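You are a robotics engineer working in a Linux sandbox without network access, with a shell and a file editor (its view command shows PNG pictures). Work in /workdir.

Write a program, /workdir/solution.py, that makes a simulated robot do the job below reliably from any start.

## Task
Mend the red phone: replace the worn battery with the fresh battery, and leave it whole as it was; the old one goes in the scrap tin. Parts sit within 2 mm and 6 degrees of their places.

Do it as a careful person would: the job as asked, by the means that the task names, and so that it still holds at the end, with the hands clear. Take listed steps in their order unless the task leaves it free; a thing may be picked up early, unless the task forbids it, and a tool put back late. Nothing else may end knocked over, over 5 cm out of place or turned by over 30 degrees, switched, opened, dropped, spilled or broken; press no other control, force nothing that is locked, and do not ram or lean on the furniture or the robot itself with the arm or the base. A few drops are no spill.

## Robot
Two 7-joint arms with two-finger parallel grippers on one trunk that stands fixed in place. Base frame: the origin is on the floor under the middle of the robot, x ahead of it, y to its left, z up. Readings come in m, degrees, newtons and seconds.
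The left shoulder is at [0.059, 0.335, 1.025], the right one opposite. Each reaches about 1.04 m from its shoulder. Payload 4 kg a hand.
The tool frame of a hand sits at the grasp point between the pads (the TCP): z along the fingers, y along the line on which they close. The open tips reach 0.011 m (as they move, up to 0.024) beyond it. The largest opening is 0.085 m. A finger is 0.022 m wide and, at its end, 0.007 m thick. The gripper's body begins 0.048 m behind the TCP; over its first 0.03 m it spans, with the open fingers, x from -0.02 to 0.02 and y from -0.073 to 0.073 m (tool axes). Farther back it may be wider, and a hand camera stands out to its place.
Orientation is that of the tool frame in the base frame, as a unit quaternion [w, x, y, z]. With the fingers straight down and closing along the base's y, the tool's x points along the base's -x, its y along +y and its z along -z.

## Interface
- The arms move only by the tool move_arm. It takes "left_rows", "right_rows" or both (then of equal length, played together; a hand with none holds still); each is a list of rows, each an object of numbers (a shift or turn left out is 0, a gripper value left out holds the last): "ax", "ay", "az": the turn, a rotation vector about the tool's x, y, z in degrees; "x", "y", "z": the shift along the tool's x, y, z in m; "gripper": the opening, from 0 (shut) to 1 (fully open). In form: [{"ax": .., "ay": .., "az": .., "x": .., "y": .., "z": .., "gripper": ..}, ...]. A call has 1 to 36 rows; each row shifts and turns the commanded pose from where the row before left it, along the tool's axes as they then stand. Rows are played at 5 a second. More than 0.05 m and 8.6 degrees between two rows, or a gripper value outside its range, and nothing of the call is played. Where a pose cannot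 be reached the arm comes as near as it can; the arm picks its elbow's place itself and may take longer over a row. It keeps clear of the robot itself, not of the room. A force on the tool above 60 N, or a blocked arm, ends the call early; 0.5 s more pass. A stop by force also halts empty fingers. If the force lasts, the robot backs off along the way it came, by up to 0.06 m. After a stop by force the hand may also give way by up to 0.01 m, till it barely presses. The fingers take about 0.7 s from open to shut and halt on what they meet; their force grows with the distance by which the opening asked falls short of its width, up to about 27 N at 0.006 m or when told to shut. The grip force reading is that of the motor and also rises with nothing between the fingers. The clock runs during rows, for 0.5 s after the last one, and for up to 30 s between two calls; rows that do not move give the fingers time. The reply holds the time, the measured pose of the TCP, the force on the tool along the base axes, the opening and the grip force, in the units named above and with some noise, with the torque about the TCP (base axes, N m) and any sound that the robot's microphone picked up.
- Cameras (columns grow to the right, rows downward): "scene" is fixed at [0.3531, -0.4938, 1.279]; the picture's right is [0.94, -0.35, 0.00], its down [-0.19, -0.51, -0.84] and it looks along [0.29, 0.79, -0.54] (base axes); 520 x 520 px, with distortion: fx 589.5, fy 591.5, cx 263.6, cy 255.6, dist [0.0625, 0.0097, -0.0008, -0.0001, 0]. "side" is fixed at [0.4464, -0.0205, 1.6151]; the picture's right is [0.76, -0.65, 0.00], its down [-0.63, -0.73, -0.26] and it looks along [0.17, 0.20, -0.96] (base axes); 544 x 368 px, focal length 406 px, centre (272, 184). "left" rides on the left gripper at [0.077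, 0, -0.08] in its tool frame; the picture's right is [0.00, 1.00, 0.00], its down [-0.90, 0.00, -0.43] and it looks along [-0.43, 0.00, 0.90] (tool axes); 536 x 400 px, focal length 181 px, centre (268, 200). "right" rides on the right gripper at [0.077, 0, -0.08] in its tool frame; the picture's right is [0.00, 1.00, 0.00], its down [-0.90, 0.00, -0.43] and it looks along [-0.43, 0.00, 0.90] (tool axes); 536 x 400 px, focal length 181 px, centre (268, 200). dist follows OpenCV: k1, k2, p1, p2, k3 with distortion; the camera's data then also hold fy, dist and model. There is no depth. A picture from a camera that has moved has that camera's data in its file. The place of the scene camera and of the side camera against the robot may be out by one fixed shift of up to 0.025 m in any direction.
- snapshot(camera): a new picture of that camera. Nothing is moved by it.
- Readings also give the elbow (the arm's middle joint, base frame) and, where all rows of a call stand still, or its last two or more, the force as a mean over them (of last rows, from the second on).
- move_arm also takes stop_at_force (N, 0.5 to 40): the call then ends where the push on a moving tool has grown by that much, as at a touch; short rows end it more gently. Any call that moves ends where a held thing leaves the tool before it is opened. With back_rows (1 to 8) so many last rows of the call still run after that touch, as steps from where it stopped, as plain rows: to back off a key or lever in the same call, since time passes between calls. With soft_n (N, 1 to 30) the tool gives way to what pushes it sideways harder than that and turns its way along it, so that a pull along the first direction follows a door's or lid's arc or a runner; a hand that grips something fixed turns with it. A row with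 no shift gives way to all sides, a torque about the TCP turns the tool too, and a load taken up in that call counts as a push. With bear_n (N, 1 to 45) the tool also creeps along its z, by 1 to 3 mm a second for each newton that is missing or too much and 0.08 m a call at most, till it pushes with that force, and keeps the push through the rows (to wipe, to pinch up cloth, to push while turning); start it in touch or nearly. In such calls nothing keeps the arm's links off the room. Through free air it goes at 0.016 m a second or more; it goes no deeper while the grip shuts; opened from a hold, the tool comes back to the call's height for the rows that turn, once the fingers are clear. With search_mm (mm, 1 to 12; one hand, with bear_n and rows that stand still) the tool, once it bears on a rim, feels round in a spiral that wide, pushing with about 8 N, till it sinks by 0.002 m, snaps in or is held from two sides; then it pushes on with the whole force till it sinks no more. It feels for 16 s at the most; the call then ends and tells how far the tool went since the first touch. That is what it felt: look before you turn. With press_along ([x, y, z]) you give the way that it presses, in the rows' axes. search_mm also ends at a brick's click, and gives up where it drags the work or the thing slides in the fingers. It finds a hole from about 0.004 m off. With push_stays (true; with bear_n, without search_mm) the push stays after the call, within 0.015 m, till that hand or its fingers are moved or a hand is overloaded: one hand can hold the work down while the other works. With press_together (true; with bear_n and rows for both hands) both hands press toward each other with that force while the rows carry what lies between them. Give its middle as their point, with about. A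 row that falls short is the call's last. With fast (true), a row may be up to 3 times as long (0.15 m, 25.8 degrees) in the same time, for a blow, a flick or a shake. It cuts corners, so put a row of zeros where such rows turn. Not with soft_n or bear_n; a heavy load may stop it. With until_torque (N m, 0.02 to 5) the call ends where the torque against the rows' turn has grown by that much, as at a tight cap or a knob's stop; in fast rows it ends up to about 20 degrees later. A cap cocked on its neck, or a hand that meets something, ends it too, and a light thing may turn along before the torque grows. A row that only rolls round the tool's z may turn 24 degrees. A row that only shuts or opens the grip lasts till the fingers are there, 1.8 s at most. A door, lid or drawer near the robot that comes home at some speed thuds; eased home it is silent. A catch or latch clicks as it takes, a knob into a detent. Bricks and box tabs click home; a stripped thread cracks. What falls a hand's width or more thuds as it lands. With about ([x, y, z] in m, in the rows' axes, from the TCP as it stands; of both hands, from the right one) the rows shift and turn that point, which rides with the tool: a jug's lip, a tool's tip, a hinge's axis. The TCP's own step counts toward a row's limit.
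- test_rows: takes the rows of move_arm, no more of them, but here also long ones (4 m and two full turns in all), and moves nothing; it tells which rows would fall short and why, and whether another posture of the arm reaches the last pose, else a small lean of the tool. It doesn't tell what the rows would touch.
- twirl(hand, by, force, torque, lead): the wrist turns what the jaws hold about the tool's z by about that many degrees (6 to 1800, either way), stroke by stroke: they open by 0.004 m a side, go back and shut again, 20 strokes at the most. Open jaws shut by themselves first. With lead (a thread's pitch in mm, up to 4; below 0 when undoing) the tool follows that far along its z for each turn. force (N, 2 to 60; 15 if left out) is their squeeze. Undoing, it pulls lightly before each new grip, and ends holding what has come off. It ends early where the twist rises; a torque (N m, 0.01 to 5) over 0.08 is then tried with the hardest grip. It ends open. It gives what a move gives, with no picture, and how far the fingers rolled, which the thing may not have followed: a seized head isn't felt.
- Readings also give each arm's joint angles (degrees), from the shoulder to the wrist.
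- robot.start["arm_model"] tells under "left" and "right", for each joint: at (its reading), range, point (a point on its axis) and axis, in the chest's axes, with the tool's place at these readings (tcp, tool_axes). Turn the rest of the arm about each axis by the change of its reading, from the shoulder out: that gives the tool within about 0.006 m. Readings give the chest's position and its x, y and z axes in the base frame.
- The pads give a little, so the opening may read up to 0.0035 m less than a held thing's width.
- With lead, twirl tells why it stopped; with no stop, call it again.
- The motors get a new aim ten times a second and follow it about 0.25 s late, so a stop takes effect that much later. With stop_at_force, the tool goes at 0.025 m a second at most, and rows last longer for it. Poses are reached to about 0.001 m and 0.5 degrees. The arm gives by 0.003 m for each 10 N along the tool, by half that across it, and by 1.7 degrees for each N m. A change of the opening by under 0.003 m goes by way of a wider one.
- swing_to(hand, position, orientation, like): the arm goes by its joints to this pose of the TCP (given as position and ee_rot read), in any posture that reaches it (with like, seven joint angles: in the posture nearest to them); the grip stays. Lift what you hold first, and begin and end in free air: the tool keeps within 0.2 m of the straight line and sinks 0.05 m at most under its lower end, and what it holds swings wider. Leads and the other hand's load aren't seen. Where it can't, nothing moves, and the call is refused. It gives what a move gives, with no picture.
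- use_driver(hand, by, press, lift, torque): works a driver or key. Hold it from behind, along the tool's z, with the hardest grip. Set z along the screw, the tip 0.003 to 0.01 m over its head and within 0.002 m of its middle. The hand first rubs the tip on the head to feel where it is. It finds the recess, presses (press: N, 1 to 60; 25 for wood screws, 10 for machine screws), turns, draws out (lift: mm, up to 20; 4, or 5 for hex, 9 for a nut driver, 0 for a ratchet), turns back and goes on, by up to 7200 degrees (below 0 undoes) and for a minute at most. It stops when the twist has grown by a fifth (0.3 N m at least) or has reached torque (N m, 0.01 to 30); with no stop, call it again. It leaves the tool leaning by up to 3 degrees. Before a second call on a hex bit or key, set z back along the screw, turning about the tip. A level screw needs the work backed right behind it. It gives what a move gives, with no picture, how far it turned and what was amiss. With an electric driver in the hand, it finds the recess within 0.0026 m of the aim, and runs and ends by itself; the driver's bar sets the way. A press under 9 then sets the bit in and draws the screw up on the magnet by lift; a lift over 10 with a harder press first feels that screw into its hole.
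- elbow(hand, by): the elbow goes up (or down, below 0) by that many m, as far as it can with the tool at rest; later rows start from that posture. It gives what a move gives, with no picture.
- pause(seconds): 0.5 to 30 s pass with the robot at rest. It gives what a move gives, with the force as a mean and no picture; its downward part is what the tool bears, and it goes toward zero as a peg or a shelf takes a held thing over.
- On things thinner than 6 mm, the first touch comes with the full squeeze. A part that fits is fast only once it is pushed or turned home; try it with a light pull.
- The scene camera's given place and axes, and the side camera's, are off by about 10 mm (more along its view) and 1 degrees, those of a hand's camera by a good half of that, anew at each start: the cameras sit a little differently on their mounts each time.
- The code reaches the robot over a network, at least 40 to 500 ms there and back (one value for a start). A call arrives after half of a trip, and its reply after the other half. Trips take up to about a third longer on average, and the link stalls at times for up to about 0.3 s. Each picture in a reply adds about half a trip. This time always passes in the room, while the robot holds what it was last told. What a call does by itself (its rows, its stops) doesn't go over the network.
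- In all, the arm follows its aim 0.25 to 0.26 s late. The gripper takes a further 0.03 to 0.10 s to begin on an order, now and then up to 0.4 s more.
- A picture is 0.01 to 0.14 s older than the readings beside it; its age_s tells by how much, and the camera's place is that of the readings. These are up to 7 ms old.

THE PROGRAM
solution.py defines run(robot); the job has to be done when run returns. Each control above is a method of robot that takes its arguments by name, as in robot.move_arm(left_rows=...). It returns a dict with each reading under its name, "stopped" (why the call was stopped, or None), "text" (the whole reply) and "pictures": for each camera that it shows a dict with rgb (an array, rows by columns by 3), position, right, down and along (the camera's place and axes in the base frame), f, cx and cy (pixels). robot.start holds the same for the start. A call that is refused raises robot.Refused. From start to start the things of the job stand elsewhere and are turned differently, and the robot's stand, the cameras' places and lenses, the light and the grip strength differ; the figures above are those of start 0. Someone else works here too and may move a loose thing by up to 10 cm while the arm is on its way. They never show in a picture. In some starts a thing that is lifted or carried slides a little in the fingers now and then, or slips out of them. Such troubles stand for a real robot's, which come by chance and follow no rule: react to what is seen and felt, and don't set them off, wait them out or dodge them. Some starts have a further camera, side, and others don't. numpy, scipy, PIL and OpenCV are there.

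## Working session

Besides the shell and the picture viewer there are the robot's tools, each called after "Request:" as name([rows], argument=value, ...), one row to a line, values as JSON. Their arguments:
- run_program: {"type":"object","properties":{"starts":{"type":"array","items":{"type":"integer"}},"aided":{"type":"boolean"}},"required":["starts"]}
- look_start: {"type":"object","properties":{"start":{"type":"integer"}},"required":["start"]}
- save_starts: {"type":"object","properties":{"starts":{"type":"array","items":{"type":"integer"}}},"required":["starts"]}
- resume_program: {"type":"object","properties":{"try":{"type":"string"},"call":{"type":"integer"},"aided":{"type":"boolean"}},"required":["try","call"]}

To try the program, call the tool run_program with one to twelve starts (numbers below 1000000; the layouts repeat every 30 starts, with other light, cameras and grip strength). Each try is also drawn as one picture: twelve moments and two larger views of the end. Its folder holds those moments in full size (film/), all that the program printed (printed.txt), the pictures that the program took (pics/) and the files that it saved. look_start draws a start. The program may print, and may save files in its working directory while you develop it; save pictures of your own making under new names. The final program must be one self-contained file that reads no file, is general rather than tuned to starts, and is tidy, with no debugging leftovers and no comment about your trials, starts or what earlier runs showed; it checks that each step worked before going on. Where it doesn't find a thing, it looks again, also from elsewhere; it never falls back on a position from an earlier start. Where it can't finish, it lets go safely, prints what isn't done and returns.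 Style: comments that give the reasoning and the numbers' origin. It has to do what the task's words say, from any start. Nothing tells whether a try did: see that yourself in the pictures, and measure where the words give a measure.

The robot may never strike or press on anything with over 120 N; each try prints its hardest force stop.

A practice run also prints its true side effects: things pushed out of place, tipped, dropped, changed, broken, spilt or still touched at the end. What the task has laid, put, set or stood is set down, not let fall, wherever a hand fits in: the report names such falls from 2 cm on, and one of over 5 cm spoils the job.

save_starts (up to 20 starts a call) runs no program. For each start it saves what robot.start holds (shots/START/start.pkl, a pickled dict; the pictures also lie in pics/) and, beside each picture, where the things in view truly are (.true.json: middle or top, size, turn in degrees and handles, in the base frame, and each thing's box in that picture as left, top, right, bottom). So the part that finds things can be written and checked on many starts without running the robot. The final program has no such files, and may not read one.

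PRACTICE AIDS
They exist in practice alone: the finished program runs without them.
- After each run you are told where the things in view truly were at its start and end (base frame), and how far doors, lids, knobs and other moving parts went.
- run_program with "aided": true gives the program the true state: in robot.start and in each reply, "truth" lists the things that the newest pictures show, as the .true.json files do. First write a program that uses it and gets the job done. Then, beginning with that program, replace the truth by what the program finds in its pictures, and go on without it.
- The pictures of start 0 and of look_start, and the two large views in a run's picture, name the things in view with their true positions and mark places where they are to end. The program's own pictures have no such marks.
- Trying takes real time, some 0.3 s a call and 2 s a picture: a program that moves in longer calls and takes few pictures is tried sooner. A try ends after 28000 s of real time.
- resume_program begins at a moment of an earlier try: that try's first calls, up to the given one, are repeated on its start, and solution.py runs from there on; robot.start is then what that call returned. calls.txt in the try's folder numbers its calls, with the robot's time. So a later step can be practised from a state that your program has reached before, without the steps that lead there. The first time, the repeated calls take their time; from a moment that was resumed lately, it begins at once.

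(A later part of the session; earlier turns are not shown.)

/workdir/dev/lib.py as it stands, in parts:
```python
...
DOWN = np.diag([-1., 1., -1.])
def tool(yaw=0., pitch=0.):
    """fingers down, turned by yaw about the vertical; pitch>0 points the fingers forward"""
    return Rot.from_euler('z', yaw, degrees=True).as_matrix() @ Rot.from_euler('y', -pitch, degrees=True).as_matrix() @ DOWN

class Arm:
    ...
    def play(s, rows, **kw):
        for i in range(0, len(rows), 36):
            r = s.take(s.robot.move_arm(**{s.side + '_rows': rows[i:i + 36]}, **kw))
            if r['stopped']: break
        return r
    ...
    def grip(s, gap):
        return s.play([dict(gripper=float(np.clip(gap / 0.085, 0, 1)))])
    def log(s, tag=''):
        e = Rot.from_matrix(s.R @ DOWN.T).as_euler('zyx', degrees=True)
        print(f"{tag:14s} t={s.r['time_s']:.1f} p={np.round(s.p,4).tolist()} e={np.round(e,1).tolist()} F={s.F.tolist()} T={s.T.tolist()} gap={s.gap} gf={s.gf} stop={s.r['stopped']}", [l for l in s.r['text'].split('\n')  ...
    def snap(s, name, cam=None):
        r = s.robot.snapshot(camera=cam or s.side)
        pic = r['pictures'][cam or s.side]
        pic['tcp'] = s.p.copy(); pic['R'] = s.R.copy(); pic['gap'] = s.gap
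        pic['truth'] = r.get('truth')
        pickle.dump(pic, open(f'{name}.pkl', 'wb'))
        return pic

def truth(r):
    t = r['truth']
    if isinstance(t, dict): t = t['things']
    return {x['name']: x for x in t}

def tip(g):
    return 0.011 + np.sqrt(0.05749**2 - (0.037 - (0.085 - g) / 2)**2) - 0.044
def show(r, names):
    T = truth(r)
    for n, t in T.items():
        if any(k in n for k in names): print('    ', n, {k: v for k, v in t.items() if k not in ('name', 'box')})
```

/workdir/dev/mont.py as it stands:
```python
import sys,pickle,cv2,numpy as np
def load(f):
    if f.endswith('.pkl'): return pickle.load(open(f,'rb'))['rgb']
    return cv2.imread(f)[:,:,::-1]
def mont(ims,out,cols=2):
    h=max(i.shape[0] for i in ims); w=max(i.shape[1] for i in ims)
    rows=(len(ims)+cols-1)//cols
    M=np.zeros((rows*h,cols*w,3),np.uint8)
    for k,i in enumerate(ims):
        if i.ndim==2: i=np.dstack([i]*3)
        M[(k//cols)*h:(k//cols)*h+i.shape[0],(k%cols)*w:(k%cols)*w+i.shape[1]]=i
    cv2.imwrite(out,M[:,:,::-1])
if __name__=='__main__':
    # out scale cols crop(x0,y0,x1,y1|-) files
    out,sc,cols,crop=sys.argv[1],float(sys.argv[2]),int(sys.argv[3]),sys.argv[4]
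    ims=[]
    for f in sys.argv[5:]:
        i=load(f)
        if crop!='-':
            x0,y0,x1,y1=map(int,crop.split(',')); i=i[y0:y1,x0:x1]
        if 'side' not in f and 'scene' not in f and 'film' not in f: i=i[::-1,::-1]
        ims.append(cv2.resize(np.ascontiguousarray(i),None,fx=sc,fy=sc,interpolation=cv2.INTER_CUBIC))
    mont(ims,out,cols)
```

```bash
cd /workdir; sed -i "s/if not l.startswith(('left_','right_','time_s','chest'))/if not l.startswith(('left_','right_','time_s','chest','left joints','right joints'))/" dev/lib.py; R=runs/004_start0; grep -v "^     " $R/printed.txt | sed 's/\["left joints.*//' | cut -c1-260; python3 dev/mont.py /tmp/a.png 2.5 2 130,60,410,300 $R/s1.pkl $R/s3.pkl $R/s4.pkl $R/s5.pkl
```

```text
above          t=7.0 p=[0.6594, 0.3377, 0.775] e=[0.0, 0.0, -0.0] F=[-0.6, 0.4, 0.1] T=[-0.02, 0.02, 0.03] gap=0.085 gf=0.2 stop=None 
touch          t=13.4 p=[0.6609, 0.3404, 0.7508] e=[0.0, 0.0, -0.0] F=[0.0, -0.6, 0.4] T=[0.0, -0.01, 0.01] gap=0.085 gf=0.4 stop=stopped in row 28 (left hand): the force on the tool changed by as much as was asked; the commanded pose now lies on the row's lin
rest           t=14.8 p=[0.6611, 0.3403, 0.7508] e=[0.0, 0.0, -0.0] F=[0.2, -0.3, -0.3] T=[0.01, 0.0, 0.01] gap=0.085 gf=0.5 stop=None []
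   model tip z 0.7397988625147032
above          t=17.5 p=[0.6596, 0.338, 0.7744] e=[0.0, 0.0, -0.0] F=[0.1, 0.1, 0.5] T=[0.0, 0.02, -0.02] gap=0.0584 gf=0.2 stop=None 
touch          t=22.1 p=[0.6595, 0.341, 0.7593] e=[0.0, 0.0, -0.0] F=[-0.6, 0.0, 1.0] T=[0.02, -0.04, -0.02] gap=0.0584 gf=0.2 stop=stopped in row 19 (left hand): the force on the tool changed by as much as was asked; the commanded pose now lies on the row's l
rest           t=23.4 p=[0.6597, 0.3411, 0.7593] e=[0.0, 0.0, -0.0] F=[-0.2, -0.4, -0.6] T=[0.0, -0.01, 0.01] gap=0.0584 gf=0.0 stop=None []
   model tip z 0.7399224275094769
above          t=26.1 p=[0.6601, 0.3403, 0.7757] e=[0.0, 0.0, -0.0] F=[0.0, 0.1, 0.4] T=[0.0, 0.01, -0.02] gap=0.0204 gf=0.2 stop=None 
touch          t=29.7 p=[0.6605, 0.34, 0.7642] e=[0.0, 0.0, -0.0] F=[0.7, 0.2, 0.1] T=[0.02, -0.01, -0.02] gap=0.0204 gf=0.1 stop=stopped in row 14 (left hand): the force on the tool changed by as much as was asked; the commanded pose now lies on the row's lin
rest           t=31.1 p=[0.6608, 0.3398, 0.7642] e=[0.0, 0.0, -0.0] F=[-0.5, -0.6, -0.2] T=[0.0, -0.01, 0.01] gap=0.0204 gf=0.2 stop=None []
   model tip z 0.7399024424604329
above          t=33.8 p=[0.6593, 0.3402, 0.7746] e=[0.0, 0.0, -0.0] F=[-0.2, 0.4, -0.4] T=[-0.01, 0.01, -0.01] gap=0.0 gf=19.6 stop=None 
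touch          t=37.5 p=[0.6601, 0.3401, 0.7639] e=[0.0, 0.0, -0.0] F=[-0.3, -0.2, 0.9] T=[0.03, -0.01, -0.05] gap=0.0 gf=20.0 stop=stopped in row 14 (left hand): the force on the tool changed by as much as was asked; the commanded pose now lies on the row's l
rest           t=38.8 p=[0.6602, 0.34, 0.7639] e=[0.0, 0.0, -0.0] F=[-0.3, 0.5, 0.0] T=[0.01, -0.01, 0.01] gap=0.0 gf=19.6 stop=None []
   model tip z 0.7396736939860696
above          t=44.0 p=[0.6777, 0.0491, 0.7996] e=[0.0, 0.1, -0.5] F=[-0.2, 0.4, 0.4] T=[0.02, 0.01, -0.02] gap=0.0682 gf=0.1 stop=None 
down           t=45.5 p=[0.6789, 0.0506, 0.7855] e=[0.1, -0.1, 0.0] F=[0.2, -0.9, -0.5] T=[-0.05, 0.04, 0.03] gap=0.0682 gf=0.0 stop=None 
grip           t=47.7 p=[0.6788, 0.0501, 0.7857] e=[0.0, -0.2, -0.0] F=[-0.8, 0.3, -0.1] T=[-0.33, 0.14, 0.03] gap=0.0578 gf=26.5 stop=None 
pull           t=49.2 p=[0.6788, 0.0501, 0.7857] e=[0.0, -0.2, -0.0] F=[0.4, 0.7, -2.8] T=[-0.24, 0.05, 0.02] gap=0.0578 gf=26.6 stop=None 
pull           t=50.2 p=[0.6788, 0.0501, 0.7857] e=[0.1, -0.2, 0.0] F=[1.2, 2.0, -4.5] T=[-0.24, 0.05, -0.05] gap=0.0578 gf=26.9 stop=None 
pull           t=51.3 p=[0.6788, 0.0494, 0.7883] e=[0.0, -0.3, 0.5] F=[0.3, 1.3, -0.5] T=[0.02, -0.01, 0.0] gap=0.0578 gf=26.7 stop=None 
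pull           t=52.3 p=[0.6789, 0.0494, 0.7883] e=[0.0, -0.3, 0.5] F=[0.0, 0.6, -0.4] T=[-0.02, 0.02, 0.0] gap=0.0578 gf=26.3 stop=None 
pull           t=53.4 p=[0.679, 0.0493, 0.7895] e=[0.1, -0.3, 0.3] F=[0.1, 0.3, -1.1] T=[0.02, 0.01, 0.01] gap=0.0578 gf=26.8 stop=None 
pull           t=54.4 p=[0.6784, 0.0487, 0.7907] e=[0.0, -0.3, 0.3] F=[-1.2, 0.8, 0.5] T=[0.01, -0.01, 0.01] gap=0.0578 gf=26.3 stop=None 
pull           t=55.5 p=[0.6781, 0.0488, 0.7918] e=[0.0, -0.3, 0.3] F=[0.5, 0.5, 0.7] T=[-0.03, 0.01, 0.0] gap=0.0578 gf=26.7 stop=None 
pull           t=56.6 p=[0.6786, 0.0498, 0.7931] e=[0.0, -0.3, 0.3] F=[0.7, 0.3, 0.1] T=[0.01, 0.01, 0.02] gap=0.0578 gf=26.7 stop=None 
up             t=58.9 p=[0.6789, 0.0483, 0.8437] e=[0.0, -0.3, 0.3] F=[-0.3, 0.2, -0.5] T=[-0.01, -0.04, -0.02] gap=0.0578 gf=27.2 stop=None 
```

View /tmp/a.png

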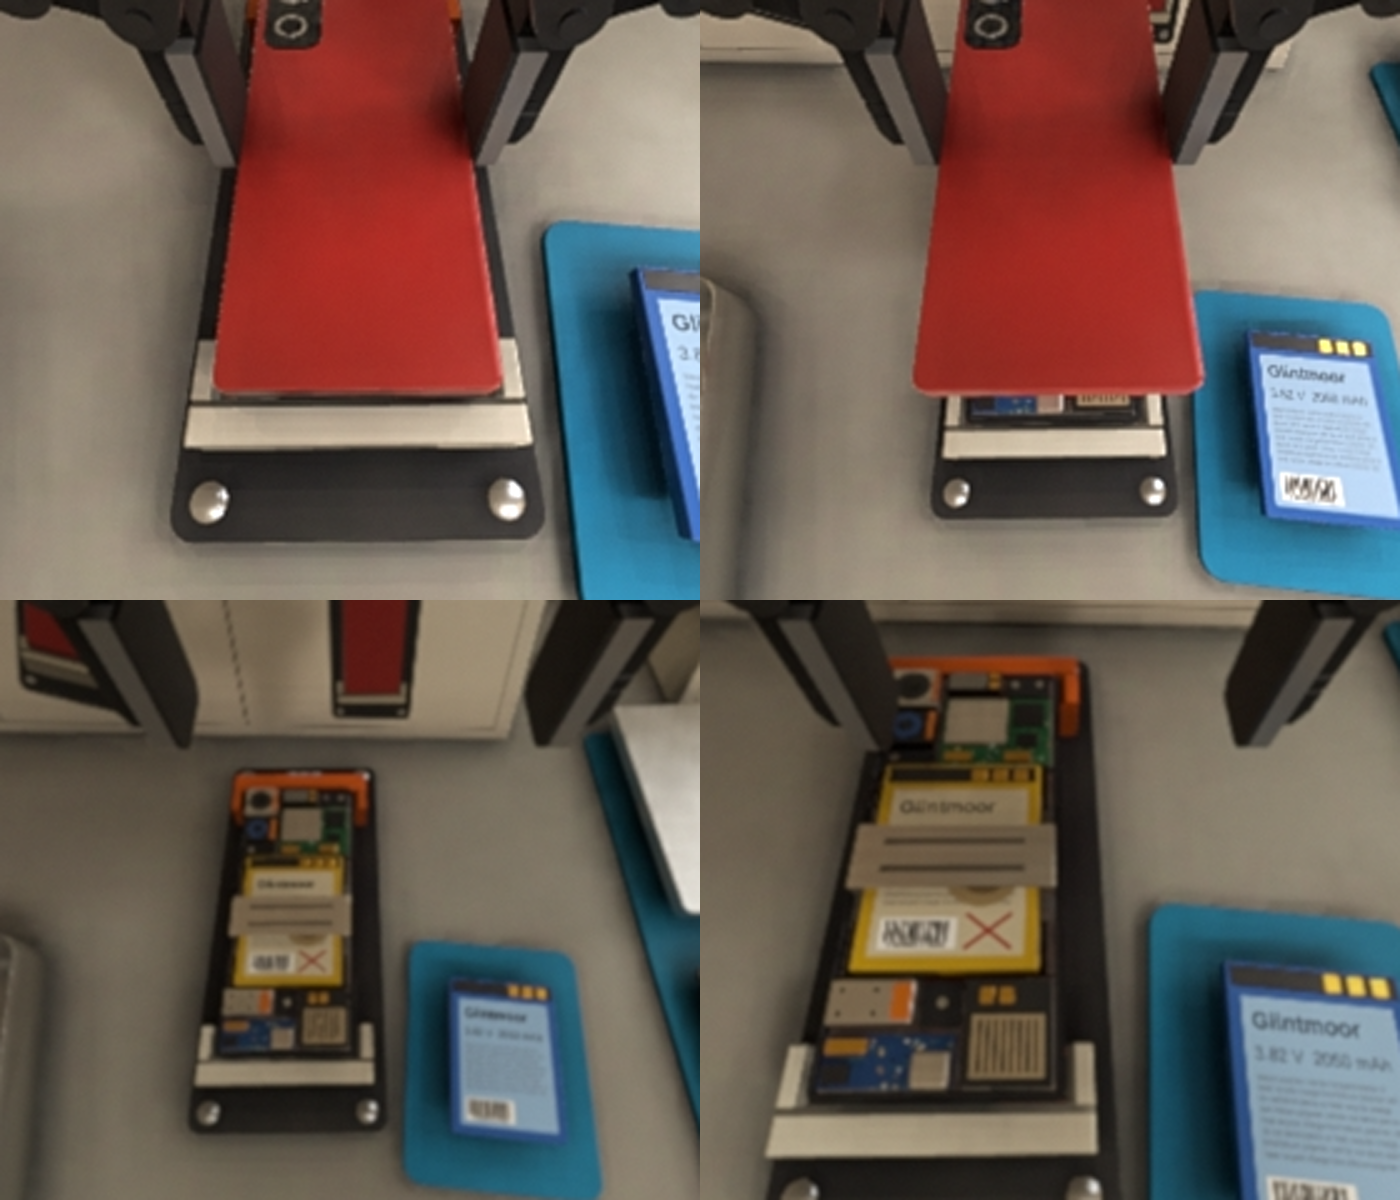

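```bash
cd /workdir; R=runs/004_start0; grep touch $R/printed.txt | head -1; head -12 $R/calls.txt | cut -c1-200; cat > dev/e3.py <<'E'
def run(robot):
    L = Arm(robot, 'left'); Rr = Arm(robot, 'right')
    for A, base in ((Rr, np.array([0.66, -0.05, 0.86])), (L, np.array([0.66, 0.25, 0.86]))):
        cp, cR = A.p.copy(), A.R.copy()
        def go(p, step=0.04, extra=0):
            nonlocal cp, cR
            rows = A.rows(p, tool(), step, p0=cp, R0=cR) + [{'x': 0.}] * extra
            A.play(rows); cp, cR = np.array(p), tool()
            e = Rot.from_matrix(A.R @ DOWN.T).as_rotvec(degrees=True)
            print(A.side, np.round((cp - base) * 1000, 1), 'err', np.round((A.p - cp) * 1000, 1), np.round(e, 2), A.F, A.T)
        go(base)
        go(base, extra=3)
        go(base, extra=10)
        for d in ([0, 0, -0.03], [0, 0, -0.04], [0, 0, -0.045], [0, 0, -0.046], [0.0005, 0, -0.046], [0.001, 0, -0.046], [0.0015, 0, -0.046], [0.002, 0, -0.046], [0.001, 0, -0.046], [0, 0, -0.046],
                  [0, 0.0005, -0.046], [0, 0.001, -0.046], [0, 0.0015, -0.046], [0, 0.002, -0.046], [0, 0.001, -0.046], [0, 0, -0.046], [0, 0, 0], [0, 0.05, 0], [0, 0, 0], [0.05, 0, 0], [0, 0, 0]):
            go(base + d)
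        for k in range(1, 12):
            go(base + [0, 0, -0.002 * k])
        go(base + [-0.2, np.sign(base[1]) * 0.15, 0.15])
E
cat dev/lib.py dev/e3.py > solution.py
```

```text
touch          t=13.4 p=[0.6609, 0.3404, 0.7508] e=[0.0, 0.0, -0.0] F=[0.0, -0.6, 0.4] T=[0.0, -0.01, 0.01] gap=0.085 gf=0.4 stop=stopped in row 28 (left hand): the force on the tool changed by as much as was asked; the commanded pose now lies on the row's line, as far along as the tool got ["left joints allow a turn about the tool's z of: [30.0, -360.0]", "stopped in row 28 (left hand): the force on the tool changed by as much as was asked; the commanded pose now lies on the row's line, as far along as the tool got"]
1 2.1 s move_arm
2 4.3 s move_arm
3 6.0 s move_arm
4 7.0 s move_arm
5 13.4 s move_arm
6 14.8 s pause
7 16.3 s move_arm
8 17.5 s move_arm
9 22.1 s move_arm
10 23.4 s pause
11 25.1 s move_arm
12 26.1 s move_arm
```

Request:
run_program(starts=[0], aided=true)

```text
start 0: the program ran to its end; ended at 90 s after 72 calls; force stops 0; side effects: none; picture: runs/005_start0/film.png
truly, at the start (base frame, m): red phone body middle [0.678, 0.05, 0.765], turned -90.0 degrees; fresh battery middle [0.614, -0.041, 0.754], turned -96.0 degrees; red back shell middle [0.678, 0.05, 0.768], turned -90.0 degrees; tin top [0.594, 0.21, 0.744], turned -79.0 degrees; scrap tin middle [0.594, 0.21, 0.755], turned -79.0 degrees; door lever middle [0.339, 0.522, 1.021], turned to -0.0 degrees (shut 0.0, open 40.0); new screen middle [0.585, -0.164, 0.753], turned -90.0 degrees; battery mat middle [0.614, -0.041, 0.746], turned -96.0 degrees; blue phone middle [0.585, -0.256, 0.756], turned -90.0 degrees; press parts mat middle [0.662, -0.21, 0.746], turned -90.0 degrees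; pressure plate middle [0.739, -0.164, 0.756], turned -90.0 degrees; red phone leaflet middle [0.866, 0.135, 0.885], turned -92.0 degrees; yellow rubber pad middle [0.739, -0.256, 0.754], turned -90.0 degrees
truly, at the end (base frame, m): red phone body middle [0.678, 0.05, 0.765], turned -90.0 degrees; fresh battery middle [0.614, -0.041, 0.754], turned -96.0 degrees; red back shell middle [0.678, 0.05, 0.768], turned -90.0 degrees; tin top [0.594, 0.21, 0.744], turned -79.0 degrees; door lever middle [0.339, 0.522, 1.021], turned to -0.0 degrees (shut 0.0, open 40.0); new screen middle [0.585, -0.164, 0.753], turned -90.0 degrees; blue phone middle [0.585, -0.256, 0.756], turned -90.0 degrees; press parts mat middle [0.662, -0.21, 0.746], turned -90.0 degrees; scrap tin middle [0.594, 0.21, 0.755], turned -79.0 degrees; battery mat middle [0.614, -0.041, 0.746], turned -96.0 degrees; pressure plate middle [0.739, -0.164, 0.756], turned -90.0 degrees; yellow rubber pad middle [0.739, -0.256, 0.754], turned -90.0 degrees; door middle [0.05, 0.522, 0.999], turned to -0.0 degrees (shut 0.0, open 100.0)
truly, parts that move: door lever turns from 0 (shut) to 40 (open) degrees: -0 at the start, -0 to -0 on the way, -0 at the end; door turns from 0 (shut) to 100 (open) degrees: -0 at the start, -0 to -0 on the way, -0 at the end
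 [0. 0. 0.] [-1.  -0.5  0.2] [ 0.02  0.   -0.01]
left [  1.5   0.  -46. ] err [-0.4 -0.2  0.2] [0. 0. 0.] [-0.7 -0.7 -0.8] [ 0.01 -0.03  0.02]
left [  2.   0. -46.] err [-0.9 -0.2  0.2] [0. 0. 0.] [ 0.2  0.  -0.2] [0.04 0.01 0.  ]
left [  1.   0. -46.] err [ 0.1 -0.2  0.2] [0. 0. 0.] [-0.3 -0.1 -0.8] [-0.01 -0.01  0.02]
left [  0.   0. -46.] err [-0.2  0.2 -0.1] [0. 0. 0.] [-0.7  0.6  0.9] [ 0.03 -0.01  0.04]
left [  0.    0.5 -46. ] err [-0.2 -0.4  0.1] [0. 0. 0.] [ 0.3 -0.6 -0.3] [0.   0.   0.01]
left [  0.   1. -46.] err [ 0.   0.3 -0.2] [0. 0. 0.] [-0.4 -0.4  0.7] [-0.04 -0.03  0.02]
left [  0.    1.5 -46. ] err [0.5 0.9 0. ] [0. 0. 0.] [ 0.2  0.3 -0.4] [-0.03  0.01  0.01]
left [  0.   2. -46.] err [ 0.4  0.2 -0.2] [0. 0. 0.] [-1.1 -0.5 -0.1] [ 0.03  0.02 -0.05]
left [  0.   1. -46.] err [-0.1  0.1  0.9] [0. 0. 0.] [-0.1 -0.9  0.2] [-0.02  0.    0.  ]
left [  0.   0. -46.] err [-0.6  0.1  0.8] [0. 0. 0.] [-1.  -0.1 -0.5] [-0.01  0.    0.02]
left [0. 0. 0.] err [-1.1 -0.6  1. ] [0. 0. 0.] [ 0.   0.1 -0.4] [ 0.   -0.03  0.  ]
left [ 0. 50.  0.] err [-1.6 -0.7  0.1] [-0.11  0.   -0.11] [-0.2 -0.6 -0.8] [ 0.01 -0.01 -0.01]
left [0. 0. 0.] err [-0.2 -0.4 -0.6] [0.23 0.   0.11] [0.2 0.  0.7] [-0.03  0.01  0.01]
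left [50.  0.  0.] err [-0.4 -1.4 -0.5] [ 0.    0.11 -0.11] [-0.3 -0.6  1.1] [ 0.02  0.04 -0.01]
left [0. 0. 0.] err [-0.2 -1.1  1.3] [ 0.   -0.23  0.  ] [0.4 0.2 0.4] [-0.03  0.03 -0.04]
left [ 0.  0. -2.] err [ 0.  -0.9  0.3] [0. 0. 0.] [ 0.6 -0.9 -0.2] [ 0.   -0.01 -0.01]
left [ 0.  0. -4.] err [-0.6  0.4  0.4] [0. 0. 0.] [ 0.4  0.2 -0.4] [ 0.04 -0.04 -0.05]
left [ 0.  0. -6.] err [-0.5  0.5  0.4] [0. 0. 0.] [-0.7 -0.8  0. ] [-0.04  0.01 -0.04]
left [ 0.  0. -8.] err [-0.7  0.2  0.4] [0. 0. 0.] [ 0.3 -0.4  0.1] [ 0.01  0.03 -0.02]
left [  0.   0. -10.] err [-0.5  0.3  0.4] [0. 0. 0.] [ 0.1  0.4 -0.6] [-0.01  0.    0.05]
left [  0.   0. -12.] err [-0.5  0.4  0.4] [0. 0. 0.] [-0.5 -0.3  0.7] [0.02 0.   0.  ]
left [  0.   0. -14.] err [-0.8  0.4  0. ] [0. 0. 0.] [-0.5  0.5  0.2] [ 0.03 -0.02 -0.03]
left [  0.   0. -16.] err [-0.5  0.3  0. ] [0. 0. 0.] [-0.9 -0.2 -0.1] [ 0.    0.   -0.02]
left [  0.   0. -18.] err [-0.6  0.2 -0.2] [0. 0. 0.] [ 0.1 -0.2 -0.4] [-0.02  0.01 -0.05]
left [  0.   0. -20.] err [-0.2  1.3 -0.2] [0. 0. 0.] [-0.6 -0.5 -0.3] [ 0.   -0.03 -0.03]
left [  0.   0. -22.] err [ 0.1  1.1 -0.4] [0. 0. 0.] [-0.5 -0.5 -0.1] [0.02 0.02 0.02]
left [-200.  150.  150.] err [ 5.4 -3.6 -4.6] [ 0.34 -0.46 -0.11] [0.3 0.2 0.4] [ 0.04 -0.02  0.02]
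```

```bash
cd /workdir; cat $(ls -d runs/* | tail -1)/printed.txt
```

```text
right [0. 0. 0.] err [ 0.3 -1.5 -1.4] [0.   0.11 0.  ] [-0.6  0.6  0.3] [-0.04  0.01  0.03]
right [0. 0. 0.] err [-0.4 -1.8 -1.6] [0. 0. 0.] [ 0.4 -0.6  0.6] [-0.01  0.01 -0.01]
right [0. 0. 0.] err [-0.4 -1.8 -1.7] [0. 0. 0.] [-0.3  0.1  0.1] [ 0.01  0.02 -0.01]
right [  0.   0. -30.] err [ 0.5 -0.7 -1.1] [0. 0. 0.] [ 0.2 -0.1 -0.4] [ 0.01 -0.02 -0.02]
right [  0.   0. -40.] err [ 0.  -0.7 -0.4] [0. 0. 0.] [-0.2  0.1  0.8] [-0.01  0.02 -0.02]
right [  0.   0. -45.] err [ 0.2 -1.  -0.4] [0. 0. 0.] [-0.2  0.3 -1.2] [ 0.04 -0.01 -0.01]
right [  0.   0. -46.] err [ 0.3 -0.4 -0.3] [0. 0. 0.] [-0.8 -0.7 -0.1] [0.01 0.03 0.02]
right [  0.5   0.  -46. ] err [ 0.  -0.5  0.1] [0. 0. 0.] [-0.1 -0.1 -0.3] [ 0.    0.02 -0.02]
right [  1.   0. -46.] err [ 0.4 -0.7  1. ] [0. 0. 0.] [-0.2 -0.1 -0.1] [ 0.01 -0.03  0.01]
right [  1.5   0.  -46. ] err [0.  0.4 0.6] [0. 0. 0.] [0.7 0.7 0.7] [ 0.    0.   -0.02]
right [  2.   0. -46.] err [-0.3  0.2  0.9] [0. 0. 0.] [-0.1 -0.3 -0.5] [ 0.   -0.01 -0.02]
right [  1.   0. -46.] err [0.7 0.2 0.9] [0. 0. 0.] [ 0.2  0.4 -0.5] [0.02 0.   0.  ]
right [  0.   0. -46.] err [0.1 0.3 0.9] [ 0.   -0.11  0.  ] [0.1 0.4 0. ] [0.   0.01 0.  ]
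right [  0.    0.5 -46. ] err [-0.1 -0.3  0.7] [0. 0. 0.] [ 1.1 -0.1  0.8] [0.   0.02 0.04]
right [  0.   1. -46.] err [-0.7  0.6  0.8] [0. 0. 0.] [ 0.7  0.7 -1.1] [ 0.    0.01 -0.02]
right [  0.    1.5 -46. ] err [-0.7  0.   0.7] [0. 0. 0.] [0.  0.4 0. ] [ 0.   -0.02  0.01]
right [  0.   2. -46.] err [-0.3 -0.1  0.5] [0. 0. 0.] [-0.2 -0.3  0.7] [ 0.   -0.01  0.  ]
right [  0.   1. -46.] err [-0.2  0.8  0.6] [0. 0. 0.] [-0.4  0.3  0.1] [ 0.01 -0.01  0.01]
right [  0.   0. -46.] err [0.4 0.6 0.7] [0. 0. 0.] [0.1 0.5 0.6] [ 0.01 -0.01 -0.02]
right [0. 0. 0.] err [ 1.2 -0.1  1.2] [0. 0. 0.] [-0.1 -0.3  0. ] [ 0.   -0.01  0.  ]
right [ 0. 50.  0.] err [ 0.4 -0.6  0.7] [0. 0. 0.] [-0.2  0.5 -0.4] [ 0.    0.   -0.01]
right [0. 0. 0.] err [-1.1 -0.6  0.5] [ 0.11 -0.11  0.11] [-0.1  0.1 -0.3] [0.03 0.   0.02]
right [50.  0.  0.] err [-0.1 -0.4 -0.5] [0. 0. 0.] [-0.2  0.1  0.4] [ 0.01  0.04 -0.01]
right [0. 0. 0.] err [-0.3 -0.8  0.1] [ 0.   -0.23  0.  ] [ 0.4 -0.6 -0.3] [ 0.04 -0.03  0.01]
right [ 0.  0. -2.] err [-0.2 -0.2  0.2] [ 0.   -0.11  0.  ] [ 0.5 -0.1 -0.3] [0.03 0.01 0.01]
right [ 0.  0. -4.] err [-0.2 -0.2  0.5] [0. 0. 0.] [-0.6 -0.4 -0.1] [ 0.02 -0.02 -0.03]
right [ 0.  0. -6.] err [-0.5 -0.3 -0.1] [0. 0. 0.] [ 0.4 -0.1  0. ] [-0.05 -0.01 -0.03]
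right [ 0.  0. -8.] err [-0.4 -0.4  0.1] [0. 0. 0.] [ 0.2  0.6 -0.4] [ 0.    0.01 -0.02]
right [  0.   0. -10.] err [-0.1 -0.3  0.1] [0. 0. 0.] [ 0.4  0.3 -0.3] [-0.02  0.01 -0.03]
right [  0.   0. -12.] err [-0.1 -0.3  0.2] [0. 0. 0.] [ 0.4 -0.3  0.3] [ 0.    0.   -0.01]
right [  0.   0. -14.] err [-0.4 -0.2  0.1] [0. 0. 0.] [0.1 0.5 1. ] [-0.03  0.02  0.03]
right [  0.   0. -16.] err [ 0.  -0.2 -0.3] [0. 0. 0.] [ 0.  -0.2 -0.1] [ 0.01 -0.02 -0.03]
right [  0.   0. -18.] err [-0.3 -0.3  1. ] [0. 0. 0.] [-0.1  0.3  0. ] [-0.02 -0.02  0.02]
right [  0.   0. -20.] err [-0.1 -0.2  0.5] [0. 0. 0.] [ 0.4  1.1 -0.4] [-0.01  0.01 -0.01]
right [  0.   0. -22.] err [-0.4 -1.2  0.3] [0. 0. 0.] [-0.2 -0.3  0.2] [-0.01 -0.01 -0.04]
right [-200. -150.  150.] err [ 0.2 -2.4 -2.2] [ 0.11 -0.34  0.  ] [ 0.4  0.5 -0.8] [0.   0.01 0.05]
left [0. 0. 0.] err [ 1.5  1.1 -1.8] [0.   0.23 0.  ] [-0.5  0.1 -0.8] [0.02 0.   0.01]
left [0. 0. 0.] err [ 1.1  1.2 -1.3] [0. 0. 0.] [ 0.3 -0.2  0.7] [-0.03 -0.04  0.04]
left [0. 0. 0.] err [ 1.1  1.2 -1.4] [0. 0. 0.] [ 0.2  0.  -0.7] [ 0.01 -0.04  0.  ]
left [  0.   0. -30.] err [ 0.8  2.2 -0.6] [ 0.   -0.11  0.  ] [0.6 0.1 0.4] [0.01 0.04 0.  ]
left [  0.   0. -40.] err [ 0.4  1.  -1.4] [0.   0.11 0.  ] [-0.5  0.5  0.2] [0.03 0.   0.03]
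left [  0.   0. -45.] err [ 0.7  0.9 -0.3] [0. 0. 0.] [ 0.7 -0.1 -0.5] [ 0.   -0.02 -0.03]
left [  0.   0. -46.] err [ 0.4  0.2 -0.7] [0. 0. 0.] [0.5 0.3 0.3] [0.03 0.   0.04]
left [  0.5   0.  -46. ] err [1.1 0.9 0.3] [0. 0. 0.] [-0.2  0.1  0.1] [ 0.    0.02 -0.02]
left [  1.   0. -46.] err [ 0.1 -0.3  0. ] [0. 0. 0.] [-1.  -0.5  0.2] [ 0.02  0.   -0.01]
left [  1.5   0.  -46. ] err [-0.4 -0.2  0.2] [0. 0. 0.] [-0.7 -0.7 -0.8] [ 0.01 -0.03  0.02]
left [  2.   0. -46.] err [-0.9 -0.2  0.2] [0. 0. 0.] [ 0.2  0.  -0.2] [0.04 0.01 0.  ]
left [  1.   0. -46.] err [ 0.1 -0.2  0.2] [0. 0. 0.] [-0.3 -0.1 -0.8] [-0.01 -0.01  0.02]
left [  0.   0. -46.] err [-0.2  0.2 -0.1] [0. 0. 0.] [-0.7  0.6  0.9] [ 0.03 -0.01  0.04]
left [  0.    0.5 -46. ] err [-0.2 -0.4  0.1] [0. 0. 0.] [ 0.3 -0.6 -0.3] [0.   0.   0.01]
left [  0.   1. -46.] err [ 0.   0.3 -0.2] [0. 0. 0.] [-0.4 -0.4  0.7] [-0.04 -0.03  0.02]
left [  0.    1.5 -46. ] err [0.5 0.9 0. ] [0. 0. 0.] [ 0.2  0.3 -0.4] [-0.03  0.01  0.01]
left [  0.   2. -46.] err [ 0.4  0.2 -0.2] [0. 0. 0.] [-1.1 -0.5 -0.1] [ 0.03  0.02 -0.05]
left [  0.   1. -46.] err [-0.1  0.1  0.9] [0. 0. 0.] [-0.1 -0.9  0.2] [-0.02  0.    0.  ]
left [  0.   0. -46.] err [-0.6  0.1  0.8] [0. 0. 0.] [-1.  -0.1 -0.5] [-0.01  0.    0.02]
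left [0. 0. 0.] err [-1.1 -0.6  1. ] [0. 0. 0.] [ 0.   0.1 -0.4] [ 0.   -0.03  0.  ]
left [ 0. 50.  0.] err [-1.6 -0.7  0.1] [-0.11  0.   -0.11] [-0.2 -0.6 -0.8] [ 0.01 -0.01 -0.01]
left [0. 0. 0.] err [-0.2 -0.4 -0.6] [0.23 0.   0.11] [0.2 0.  0.7] [-0.03  0.01  0.01]
left [50.  0.  0.] err [-0.4 -1.4 -0.5] [ 0.    0.11 -0.11] [-0.3 -0.6  1.1] [ 0.02  0.04 -0.01]
left [0. 0. 0.] err [-0.2 -1.1  1.3] [ 0.   -0.23  0.  ] [0.4 0.2 0.4] [-0.03  0.03 -0.04]
left [ 0.  0. -2.] err [ 0.  -0.9  0.3] [0. 0. 0.] [ 0.6 -0.9 -0.2] [ 0.   -0.01 -0.01]
left [ 0.  0. -4.] err [-0.6  0.4  0.4] [0. 0. 0.] [ 0.4  0.2 -0.4] [ 0.04 -0.04 -0.05]
left [ 0.  0. -6.] err [-0.5  0.5  0.4] [0. 0. 0.] [-0.7 -0.8  0. ] [-0.04  0.01 -0.04]
left [ 0.  0. -8.] err [-0.7  0.2  0.4] [0. 0. 0.] [ 0.3 -0.4  0.1] [ 0.01  0.03 -0.02]
left [  0.   0. -10.] err [-0.5  0.3  0.4] [0. 0. 0.] [ 0.1  0.4 -0.6] [-0.01  0.    0.05]
left [  0.   0. -12.] err [-0.5  0.4  0.4] [0. 0. 0.] [-0.5 -0.3  0.7] [0.02 0.   0.  ]
left [  0.   0. -14.] err [-0.8  0.4  0. ] [0. 0. 0.] [-0.5  0.5  0.2] [ 0.03 -0.02 -0.03]
left [  0.   0. -16.] err [-0.5  0.3  0. ] [0. 0. 0.] [-0.9 -0.2 -0.1] [ 0.    0.   -0.02]
left [  0.   0. -18.] err [-0.6  0.2 -0.2] [0. 0. 0.] [ 0.1 -0.2 -0.4] [-0.02  0.01 -0.05]
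left [  0.   0. -20.] err [-0.2  1.3 -0.2] [0. 0. 0.] [-0.6 -0.5 -0.3] [ 0.   -0.03 -0.03]
left [  0.   0. -22.] err [ 0.1  1.1 -0.4] [0. 0. 0.] [-0.5 -0.5 -0.1] [0.02 0.02 0.02]
left [-200.  150.  150.] err [ 5.4 -3.6 -4.6] [ 0.34 -0.46 -0.11] [0.3 0.2 0.4] [ 0.04 -0.02  0.02]
```

```bash
cd /workdir; cat >> dev/lib.py <<'E'

class Hand(Arm):
    """keeps the commanded pose"""
    def __init__(s, robot, side):
        super().__init__(robot, side)
        s.cp, s.cR = s.p.copy(), s.R.copy()
    def go(s, p, R=None, step=0.04, grip=None, hold=0, **kw):
        R = s.cR if R is None else R
        p = np.array(p, float)
        r = s.play(s.rows(p, R, step, grip=None if grip is None else grip / 0.085, p0=s.cp, R0=s.cR) + [{'x': 0.}] * hold, **kw)
        if r['stopped']:
            d = p - s.cp; d /= np.linalg.norm(d)
            s.cp = s.cp + d * ((s.p - s.cp) @ d)
        else:
            s.cp = p
        s.cR = R
        return r
    def by(s, d, **kw):
        return s.go(s.cp + np.array(d), **kw)
    def settle(s, p, R=None, tol=0.0005, **kw):
        p = np.array(p, float)
        s.go(p, R, **kw)
        for k in range(6):
            e = p - s.p
            if np.abs(e).max() < tol: break
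            s.go(s.cp + 0.7 * e)
    def feel(s):
        s.play([{'x': 0.}] * 4)
E
cat > dev/e4.py <<'E'
NAMES = ['red back', 'red phone body', 'worn', 'fresh', 'strap']
def pull(L, tag, xy, w, ztip, opening):
    L.go([*xy, 0.82], tool(), grip=opening)
    L.settle([*xy, 0.797]); L.log(tag + ' above')
    L.go([*L.cp[:2], ztip + tip(w)], step=0.002, stop_at_force=4); L.log('down')
    L.grip(0); L.feel(); L.log('grip'); L.snap(tag + '_grip')
    p0 = L.p.copy()
    for k in range(7):
        L.by([0, 0, 0.001], hold=3); L.log('pull')
    L.by([0, 0, 0.02], step=0.01); show(L.snap(tag + '_up'), NAMES)
    return p0
def lay(L, xy, opening):
    L.go([*xy, L.cp[2]]); L.go([*xy, 0.772]); L.go([*xy, 0.75], step=0.002, stop_at_force=3); L.log('laid')
    p = L.p.copy()
    L.grip(opening); L.by([0, 0, 0.05]); show(L.snap('laid%d' % L.n), NAMES); L.n += 1
    return p
def run(robot):
    T = truth(robot.start)
    L = Hand(robot, 'left'); Rr = Hand(robot, 'right')
    Rr.go([0.42, -0.22, 1.05])
    ph = np.array(T['red phone body']['centre'])
    L.go([ph[0], ph[1], 0.9], tool())
    a = pull(L, 'shell', ph[:2], 0.058, 0.7655, 0.068)
    lay(L, [0.68, 0.34], 0.068)
    bay = ph[:2] - [0.007, 0]
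    b = pull(L, 'strap', bay, 0.053, 0.7655, 0.062)
    lay(L, [0.55, 0.07], 0.062)
    L.go([bay[0] + 0.05, bay[1], 0.80], grip=0.085); L.snap('nostrap')
    c = pull(L, 'worn', bay, 0.045, 0.7648, 0.052)
    lay(L, T['tin']['top'][:2], 0.055)
    L.go([bay[0] + 0.05, bay[1], 0.82], grip=0.085); L.go([bay[0] + 0.05, bay[1], 0.79]); L.snap('empty')
    L.go([bay[0] + 0.03, bay[1] - 0.03, 0.79]); L.snap('empty2')
    L.go([bay[0] + 0.03, bay[1], 0.82])
E
cat dev/lib.py dev/e4.py > solution.py
```

```text
(no output)
```

Request:
run_program(starts=[0], aided=true)

```text
start 0: the program ran to its end; ended at 115 s after 77 calls; force stops 0; side effects: none; picture: runs/006_start0/film.png
truly, at the start (base frame, m): red phone body middle [0.678, 0.05, 0.765], turned -90.0 degrees; fresh battery middle [0.614, -0.041, 0.754], turned -96.0 degrees; red back shell middle [0.678, 0.05, 0.768], turned -90.0 degrees; tin top [0.594, 0.21, 0.744], turned -79.0 degrees; scrap tin middle [0.594, 0.21, 0.755], turned -79.0 degrees; door lever middle [0.339, 0.522, 1.021], turned to -0.0 degrees (shut 0.0, open 40.0); new screen middle [0.585, -0.164, 0.753], turned -90.0 degrees; battery mat middle [0.614, -0.041, 0.746], turned -96.0 degrees; blue phone middle [0.585, -0.256, 0.756], turned -90.0 degrees; press parts mat middle [0.662, -0.21, 0.746], turned -90.0 degrees; pressure plate middle [0.739, -0.164, 0.756], turned -90.0 degrees; red phone leaflet middle [0.866, 0.135, 0.885], turned -92.0 degrees; yellow rubber pad middle [0.739, -0.256, 0.754], turned -90.0 degrees
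truly, at the end (base frame, m): red phone body middle [0.678, 0.05, 0.765], turned -90.0 degrees; fresh battery middle [0.614, -0.041, 0.754], turned -96.0 degrees; battery strap middle [0.551, 0.069, 0.743], turned -90.0 degrees; red back shell middle [0.68, 0.34, 0.744], turned -90.0 degrees; worn battery middle [0.596, 0.209, 0.746], turned -90.0 degrees; tin top [0.594, 0.21, 0.744], turned -79.0 degrees; battery mat middle [0.614, -0.041, 0.746], turned -96.0 degrees; red phone leaflet middle [0.866, 0.135, 0.885], turned -92.0 degrees; scrap tin middle [0.594, 0.21, 0.755], turned -79.0 degrees; pressure plate middle [0.739, -0.164, 0.756], turned -90.0 degrees; new screen middle [0.585, -0.164, 0.753], turned -90.0 degrees; press parts mat middle [0.662, -0.21, 0.746], turned -90.0 degrees; yellow rubber pad middle [0.739, -0.256, 0.754], turned -90.0 degrees; blue phone middle [0.585, -0.256, 0.756], turned -90.0 degrees
truly, parts that move: door lever turns from 0 (shut) to 40 (open) degrees: -0 at the start, -0 to -0 on the way, -0 at the end
.0498, 0.7904] e=[0.0, 0.2, -0.2] F=[0.0, 0.6, -0.5] T=[0.0, 0.01, -0.02] gap=0.045 gf=26.3 stop=None []
pull           t=92.6 p=[0.6706, 0.0498, 0.7911] e=[0.0, 0.2, -0.2] F=[0.4, 0.1, -0.2] T=[-0.02, 0.0, -0.01] gap=0.045 gf=26.2 stop=None []
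pull           t=94.3 p=[0.6707, 0.05, 0.7921] e=[0.0, 0.2, -0.2] F=[0.6, -0.9, -0.5] T=[0.01, -0.02, 0.01] gap=0.045 gf=26.8 stop=None []
pull           t=96.0 p=[0.6708, 0.0499, 0.7936] e=[0.0, 0.2, -0.2] F=[1.0, -1.0, -1.6] T=[-0.01, -0.03, 0.03] gap=0.045 gf=26.8 stop=None []
pull           t=97.7 p=[0.6705, 0.0501, 0.7943] e=[0.0, 0.2, -0.2] F=[-0.7, 0.2, -0.1] T=[-0.02, 0.02, 0.02] gap=0.045 gf=27.2 stop=None []
     red phone body {'centre': [0.678, 0.05, 0.765], 'size': [0.058, 0.13, 0.009], 'yaw': -90.0, 'tilt': 0, 'foot_top_z': [0.76, 0.769]}
     fresh battery {'centre': [0.614, -0.041, 0.754], 'size': [0.045, 0.06, 0.005], 'yaw': -96.0, 'tilt': 0, 'foot_top_z': [0.752, 0.757]}
     battery strap {'centre': [0.551, 0.069, 0.743], 'size': [0.053, 0.018, 0.006], 'yaw': -90.0, 'tilt': 0, 'foot_top_z': [0.74, 0.746]}
     red back shell {'centre': [0.68, 0.34, 0.744], 'size': [0.058, 0.13, 0.008], 'yaw': -90.0, 'tilt': 0, 'foot_top_z': [0.74, 0.748]}
     worn battery {'centre': [0.671, 0.049, 0.793], 'size': [0.045, 0.06, 0.005], 'yaw': -90.0, 'tilt': 0, 'foot_top_z': [0.791, 0.796]}
laid           t=104.7 p=[0.5958, 0.2088, 0.7677] e=[0.1, -0.0, -0.1] F=[-0.3, -0.1, 0.4] T=[0.02, 0.01, 0.0] gap=0.045 gf=26.4 stop=stopped in row 5 (left hand): the force on the tool changed by as much as was asked; the commanded pose now lies on the row's line, as far along as the tool got ["stopped in row 5 (left hand): the force on the tool changed by as much as was asked; the commanded pose now lies on the row's line, as far along as the tool got"]
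     red phone body {'centre': [0.678, 0.05, 0.765], 'size': [0.058, 0.13, 0.009], 'yaw': -90.0, 'tilt': 0, 'foot_top_z': [0.76, 0.769]}
     fresh battery {'centre': [0.614, -0.041, 0.754], 'size': [0.045, 0.06, 0.005], 'yaw': -96.0, 'tilt': 0, 'foot_top_z': [0.752, 0.757]}
     battery strap {'centre': [0.551, 0.069, 0.743], 'size': [0.053, 0.018, 0.006], 'yaw': -90.0, 'tilt': 0, 'foot_top_z': [0.74, 0.746]}
     red back shell {'centre': [0.68, 0.34, 0.744], 'size': [0.058, 0.13, 0.008], 'yaw': -90.0, 'tilt': 0, 'foot_top_z': [0.74, 0.748]}
     worn battery {'centre': [0.596, 0.209, 0.746], 'size': [0.045, 0.06, 0.005], 'yaw': -90.0, 'tilt': 0, 'foot_top_z': [0.744, 0.749]}
```

```bash
cd /workdir; R=$(ls -d runs/* | tail -1); cut -c1-190 $R/printed.txt | sed "s/'size.*'yaw'/yaw/; s/stop=None//" | grep -v -e "red phone body" -e fresh; python3 dev/mont.py /tmp/a.png 2.2 3 150,70,390,300 $R/strap_grip.pkl $R/strap_up.pkl $R/nostrap.pkl $R/worn_up.pkl $R/empty.pkl $R/empty2.pkl
```

```text
shell above    t=9.3 p=[0.6777, 0.0497, 0.797] e=[0.0, 0.0, -0.0] F=[-0.6, -0.4, 0.2] T=[0.0, 0.02, 0.02] gap=0.0684 gf=0.0  []
down           t=11.5 p=[0.6786, 0.0495, 0.785] e=[0.0, 0.0, -0.0] F=[0.9, 0.0, 0.3] T=[0.0, 0.01, -0.04] gap=0.0684 gf=0.1  []
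grip           t=14.9 p=[0.6787, 0.0498, 0.7855] e=[-0.0, 0.1, 0.2] F=[-2.1, 0.8, -0.7] T=[0.0, -0.06, 0.03] gap=0.0579 gf=26.3  []
pull           t=17.1 p=[0.6787, 0.0499, 0.7855] e=[0.0, 0.0, 0.1] F=[0.5, -0.5, -1.3] T=[0.02, -0.03, 0.0] gap=0.0579 gf=26.3  []
pull           t=18.7 p=[0.6787, 0.0499, 0.7855] e=[0.0, 0.0, 0.1] F=[-0.3, -0.2, -5.7] T=[-0.03, -0.03, -0.02] gap=0.0579 gf=26.9  []
pull           t=20.6 p=[0.6788, 0.05, 0.7897] e=[0.0, 0.0, 0.2] F=[0.1, -0.6, 0.4] T=[0.0, 0.01, 0.0] gap=0.0579 gf=26.5  ['heard: pop']
pull           t=22.3 p=[0.6787, 0.0501, 0.7895] e=[-0.0, 0.1, 0.2] F=[1.1, -0.1, 0.7] T=[0.0, -0.02, 0.02] gap=0.0579 gf=26.4  []
pull           t=24.0 p=[0.6784, 0.0491, 0.7905] e=[0.0, 0.0, 0.2] F=[-0.6, -0.2, -0.3] T=[-0.01, 0.01, 0.04] gap=0.0579 gf=26.4  []
pull           t=25.6 p=[0.6782, 0.0494, 0.7917] e=[0.0, 0.0, 0.2] F=[-0.3, 0.5, 0.0] T=[0.0, 0.01, 0.01] gap=0.0579 gf=26.7  []
pull           t=27.3 p=[0.6783, 0.0493, 0.7925] e=[0.0, 0.0, 0.2] F=[0.2, -0.4, -0.3] T=[0.01, 0.01, 0.02] gap=0.0579 gf=26.9  []
     red back shell {'centre': [0.677, 0.05, 0.795], yaw: -90.0, 'tilt': 0, 'foot_top_z': [0.791, 0.799]}
laid           t=36.4 p=[0.681, 0.3402, 0.762] e=[0.0, 0.0, 0.1] F=[-0.2, -0.8, 0.1] T=[-0.01, -0.02, -0.05] gap=0.0579 gf=26.5 stop=stopped in row 9 (left hand): the force on the tool chang
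     red back shell {'centre': [0.68, 0.34, 0.744], yaw: -90.0, 'tilt': 0, 'foot_top_z': [0.74, 0.748]}
strap above    t=43.8 p=[0.6712, 0.0498, 0.7966] e=[0.0, 0.0, 0.1] F=[-0.4, 0.1, 0.2] T=[0.02, -0.01, -0.01] gap=0.0623 gf=0.0  []
down           t=45.8 p=[0.6713, 0.0499, 0.7859] e=[-0.0, 0.1, 0.2] F=[0.4, 0.6, 0.3] T=[0.04, -0.01, 0.02] gap=0.0619 gf=0.0  []
grip           t=49.3 p=[0.671, 0.0499, 0.787] e=[-0.0, 0.1, 0.1] F=[0.4, 0.4, 0.3] T=[0.04, 0.03, -0.03] gap=0.053 gf=26.8  []
pull           t=51.5 p=[0.671, 0.0499, 0.787] e=[-0.0, 0.1, 0.1] F=[-0.3, -0.1, 0.0] T=[-0.03, -0.01, -0.04] gap=0.053 gf=26.7  []
pull           t=53.2 p=[0.671, 0.0499, 0.787] e=[-0.0, 0.1, 0.1] F=[-0.3, -0.1, -2.6] T=[-0.04, 0.02, -0.03] gap=0.053 gf=27.0  []
pull           t=54.8 p=[0.6718, 0.0498, 0.7889] e=[-0.0, 0.1, 0.2] F=[0.0, -0.3, 0.6] T=[-0.01, 0.0, 0.0] gap=0.053 gf=26.4  ['heard: pop']
pull           t=56.5 p=[0.6715, 0.0499, 0.7901] e=[-0.0, 0.1, 0.2] F=[-0.2, 0.3, -0.2] T=[0.0, -0.03, -0.04] gap=0.053 gf=26.9  []
pull           t=58.1 p=[0.6714, 0.0501, 0.7912] e=[0.0, 0.0, 0.2] F=[0.1, -0.3, 0.4] T=[-0.01, 0.01, 0.01] gap=0.053 gf=26.5  []
pull           t=59.8 p=[0.6715, 0.0499, 0.7924] e=[0.0, 0.0, 0.2] F=[0.0, -0.5, -0.3] T=[-0.02, -0.03, 0.01] gap=0.053 gf=26.2  []
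pull           t=61.5 p=[0.6711, 0.0489, 0.7933] e=[0.0, 0.0, 0.2] F=[-0.3, -0.1, -0.9] T=[-0.04, -0.03, -0.01] gap=0.053 gf=26.8  []
     battery strap {'centre': [0.671, 0.049, 0.793], yaw: -90.0, 'tilt': 0, 'foot_top_z': [0.79, 0.796]}
     red back shell {'centre': [0.68, 0.34, 0.744], yaw: -90.0, 'tilt': 0, 'foot_top_z': [0.74, 0.748]}
     worn battery {'centre': [0.671, 0.05, 0.766], yaw: -90.0, 'tilt': 0, 'foot_top_z': [0.764, 0.768]}
laid           t=68.6 p=[0.5513, 0.0697, 0.7633] e=[-0.0, 0.1, 0.2] F=[0.4, 0.5, 0.3] T=[0.01, 0.01, 0.01] gap=0.053 gf=27.1 stop=stopped in row 7 (left hand): the force on the tool changed 
     battery strap {'centre': [0.551, 0.069, 0.743], yaw: -90.0, 'tilt': 0, 'foot_top_z': [0.74, 0.746]}
     red back shell {'centre': [0.68, 0.34, 0.744], yaw: -90.0, 'tilt': 0, 'foot_top_z': [0.74, 0.748]}
     worn battery {'centre': [0.671, 0.05, 0.766], yaw: -90.0, 'tilt': 0, 'foot_top_z': [0.764, 0.768]}
worn above     t=80.4 p=[0.6709, 0.0501, 0.7971] e=[0.0, 0.0, 0.2] F=[-0.3, 0.2, 0.3] T=[0.04, -0.04, -0.02] gap=0.0522 gf=0.0  []
down           t=82.2 p=[0.6703, 0.0494, 0.7865] e=[-0.0, 0.1, 0.2] F=[0.4, 0.3, 0.7] T=[0.01, -0.02, 0.01] gap=0.0522 gf=0.0  []
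grip           t=85.6 p=[0.6706, 0.0498, 0.7874] e=[-0.0, 0.1, 0.2] F=[-0.4, -0.2, 0.3] T=[0.2, -0.07, 0.01] gap=0.045 gf=26.8  []
pull           t=87.7 p=[0.6706, 0.0499, 0.7874] e=[-0.0, 0.1, 0.2] F=[0.0, -0.7, -2.6] T=[0.19, -0.08, 0.03] gap=0.045 gf=27.1  []
pull           t=89.3 p=[0.6709, 0.0499, 0.7893] e=[0.0, 0.2, -0.2] F=[0.2, -0.3, 0.0] T=[-0.01, 0.01, 0.03] gap=0.045 gf=26.8  ['heard: pop']
pull           t=91.0 p=[0.6706, 0.0498, 0.7904] e=[0.0, 0.2, -0.2] F=[0.0, 0.6, -0.5] T=[0.0, 0.01, -0.02] gap=0.045 gf=26.3  []
pull           t=92.6 p=[0.6706, 0.0498, 0.7911] e=[0.0, 0.2, -0.2] F=[0.4, 0.1, -0.2] T=[-0.02, 0.0, -0.01] gap=0.045 gf=26.2  []
pull           t=94.3 p=[0.6707, 0.05, 0.7921] e=[0.0, 0.2, -0.2] F=[0.6, -0.9, -0.5] T=[0.01, -0.02, 0.01] gap=0.045 gf=26.8  []
pull           t=96.0 p=[0.6708, 0.0499, 0.7936] e=[0.0, 0.2, -0.2] F=[1.0, -1.0, -1.6] T=[-0.01, -0.03, 0.03] gap=0.045 gf=26.8  []
pull           t=97.7 p=[0.6705, 0.0501, 0.7943] e=[0.0, 0.2, -0.2] F=[-0.7, 0.2, -0.1] T=[-0.02, 0.02, 0.02] gap=0.045 gf=27.2  []
     battery strap {'centre': [0.551, 0.069, 0.743], yaw: -90.0, 'tilt': 0, 'foot_top_z': [0.74, 0.746]}
     red back shell {'centre': [0.68, 0.34, 0.744], yaw: -90.0, 'tilt': 0, 'foot_top_z': [0.74, 0.748]}
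     worn battery {'centre': [0.671, 0.049, 0.793], yaw: -90.0, 'tilt': 0, 'foot_top_z': [0.791, 0.796]}
laid           t=104.7 p=[0.5958, 0.2088, 0.7677] e=[0.1, -0.0, -0.1] F=[-0.3, -0.1, 0.4] T=[0.02, 0.01, 0.0] gap=0.045 gf=26.4 stop=stopped in row 5 (left hand): the force on the tool chang
     battery strap {'centre': [0.551, 0.069, 0.743], yaw: -90.0, 'tilt': 0, 'foot_top_z': [0.74, 0.746]}
     red back shell {'centre': [0.68, 0.34, 0.744], yaw: -90.0, 'tilt': 0, 'foot_top_z': [0.74, 0.748]}
     worn battery {'centre': [0.596, 0.209, 0.746], yaw: -90.0, 'tilt': 0, 'foot_top_z': [0.744, 0.749]}
```

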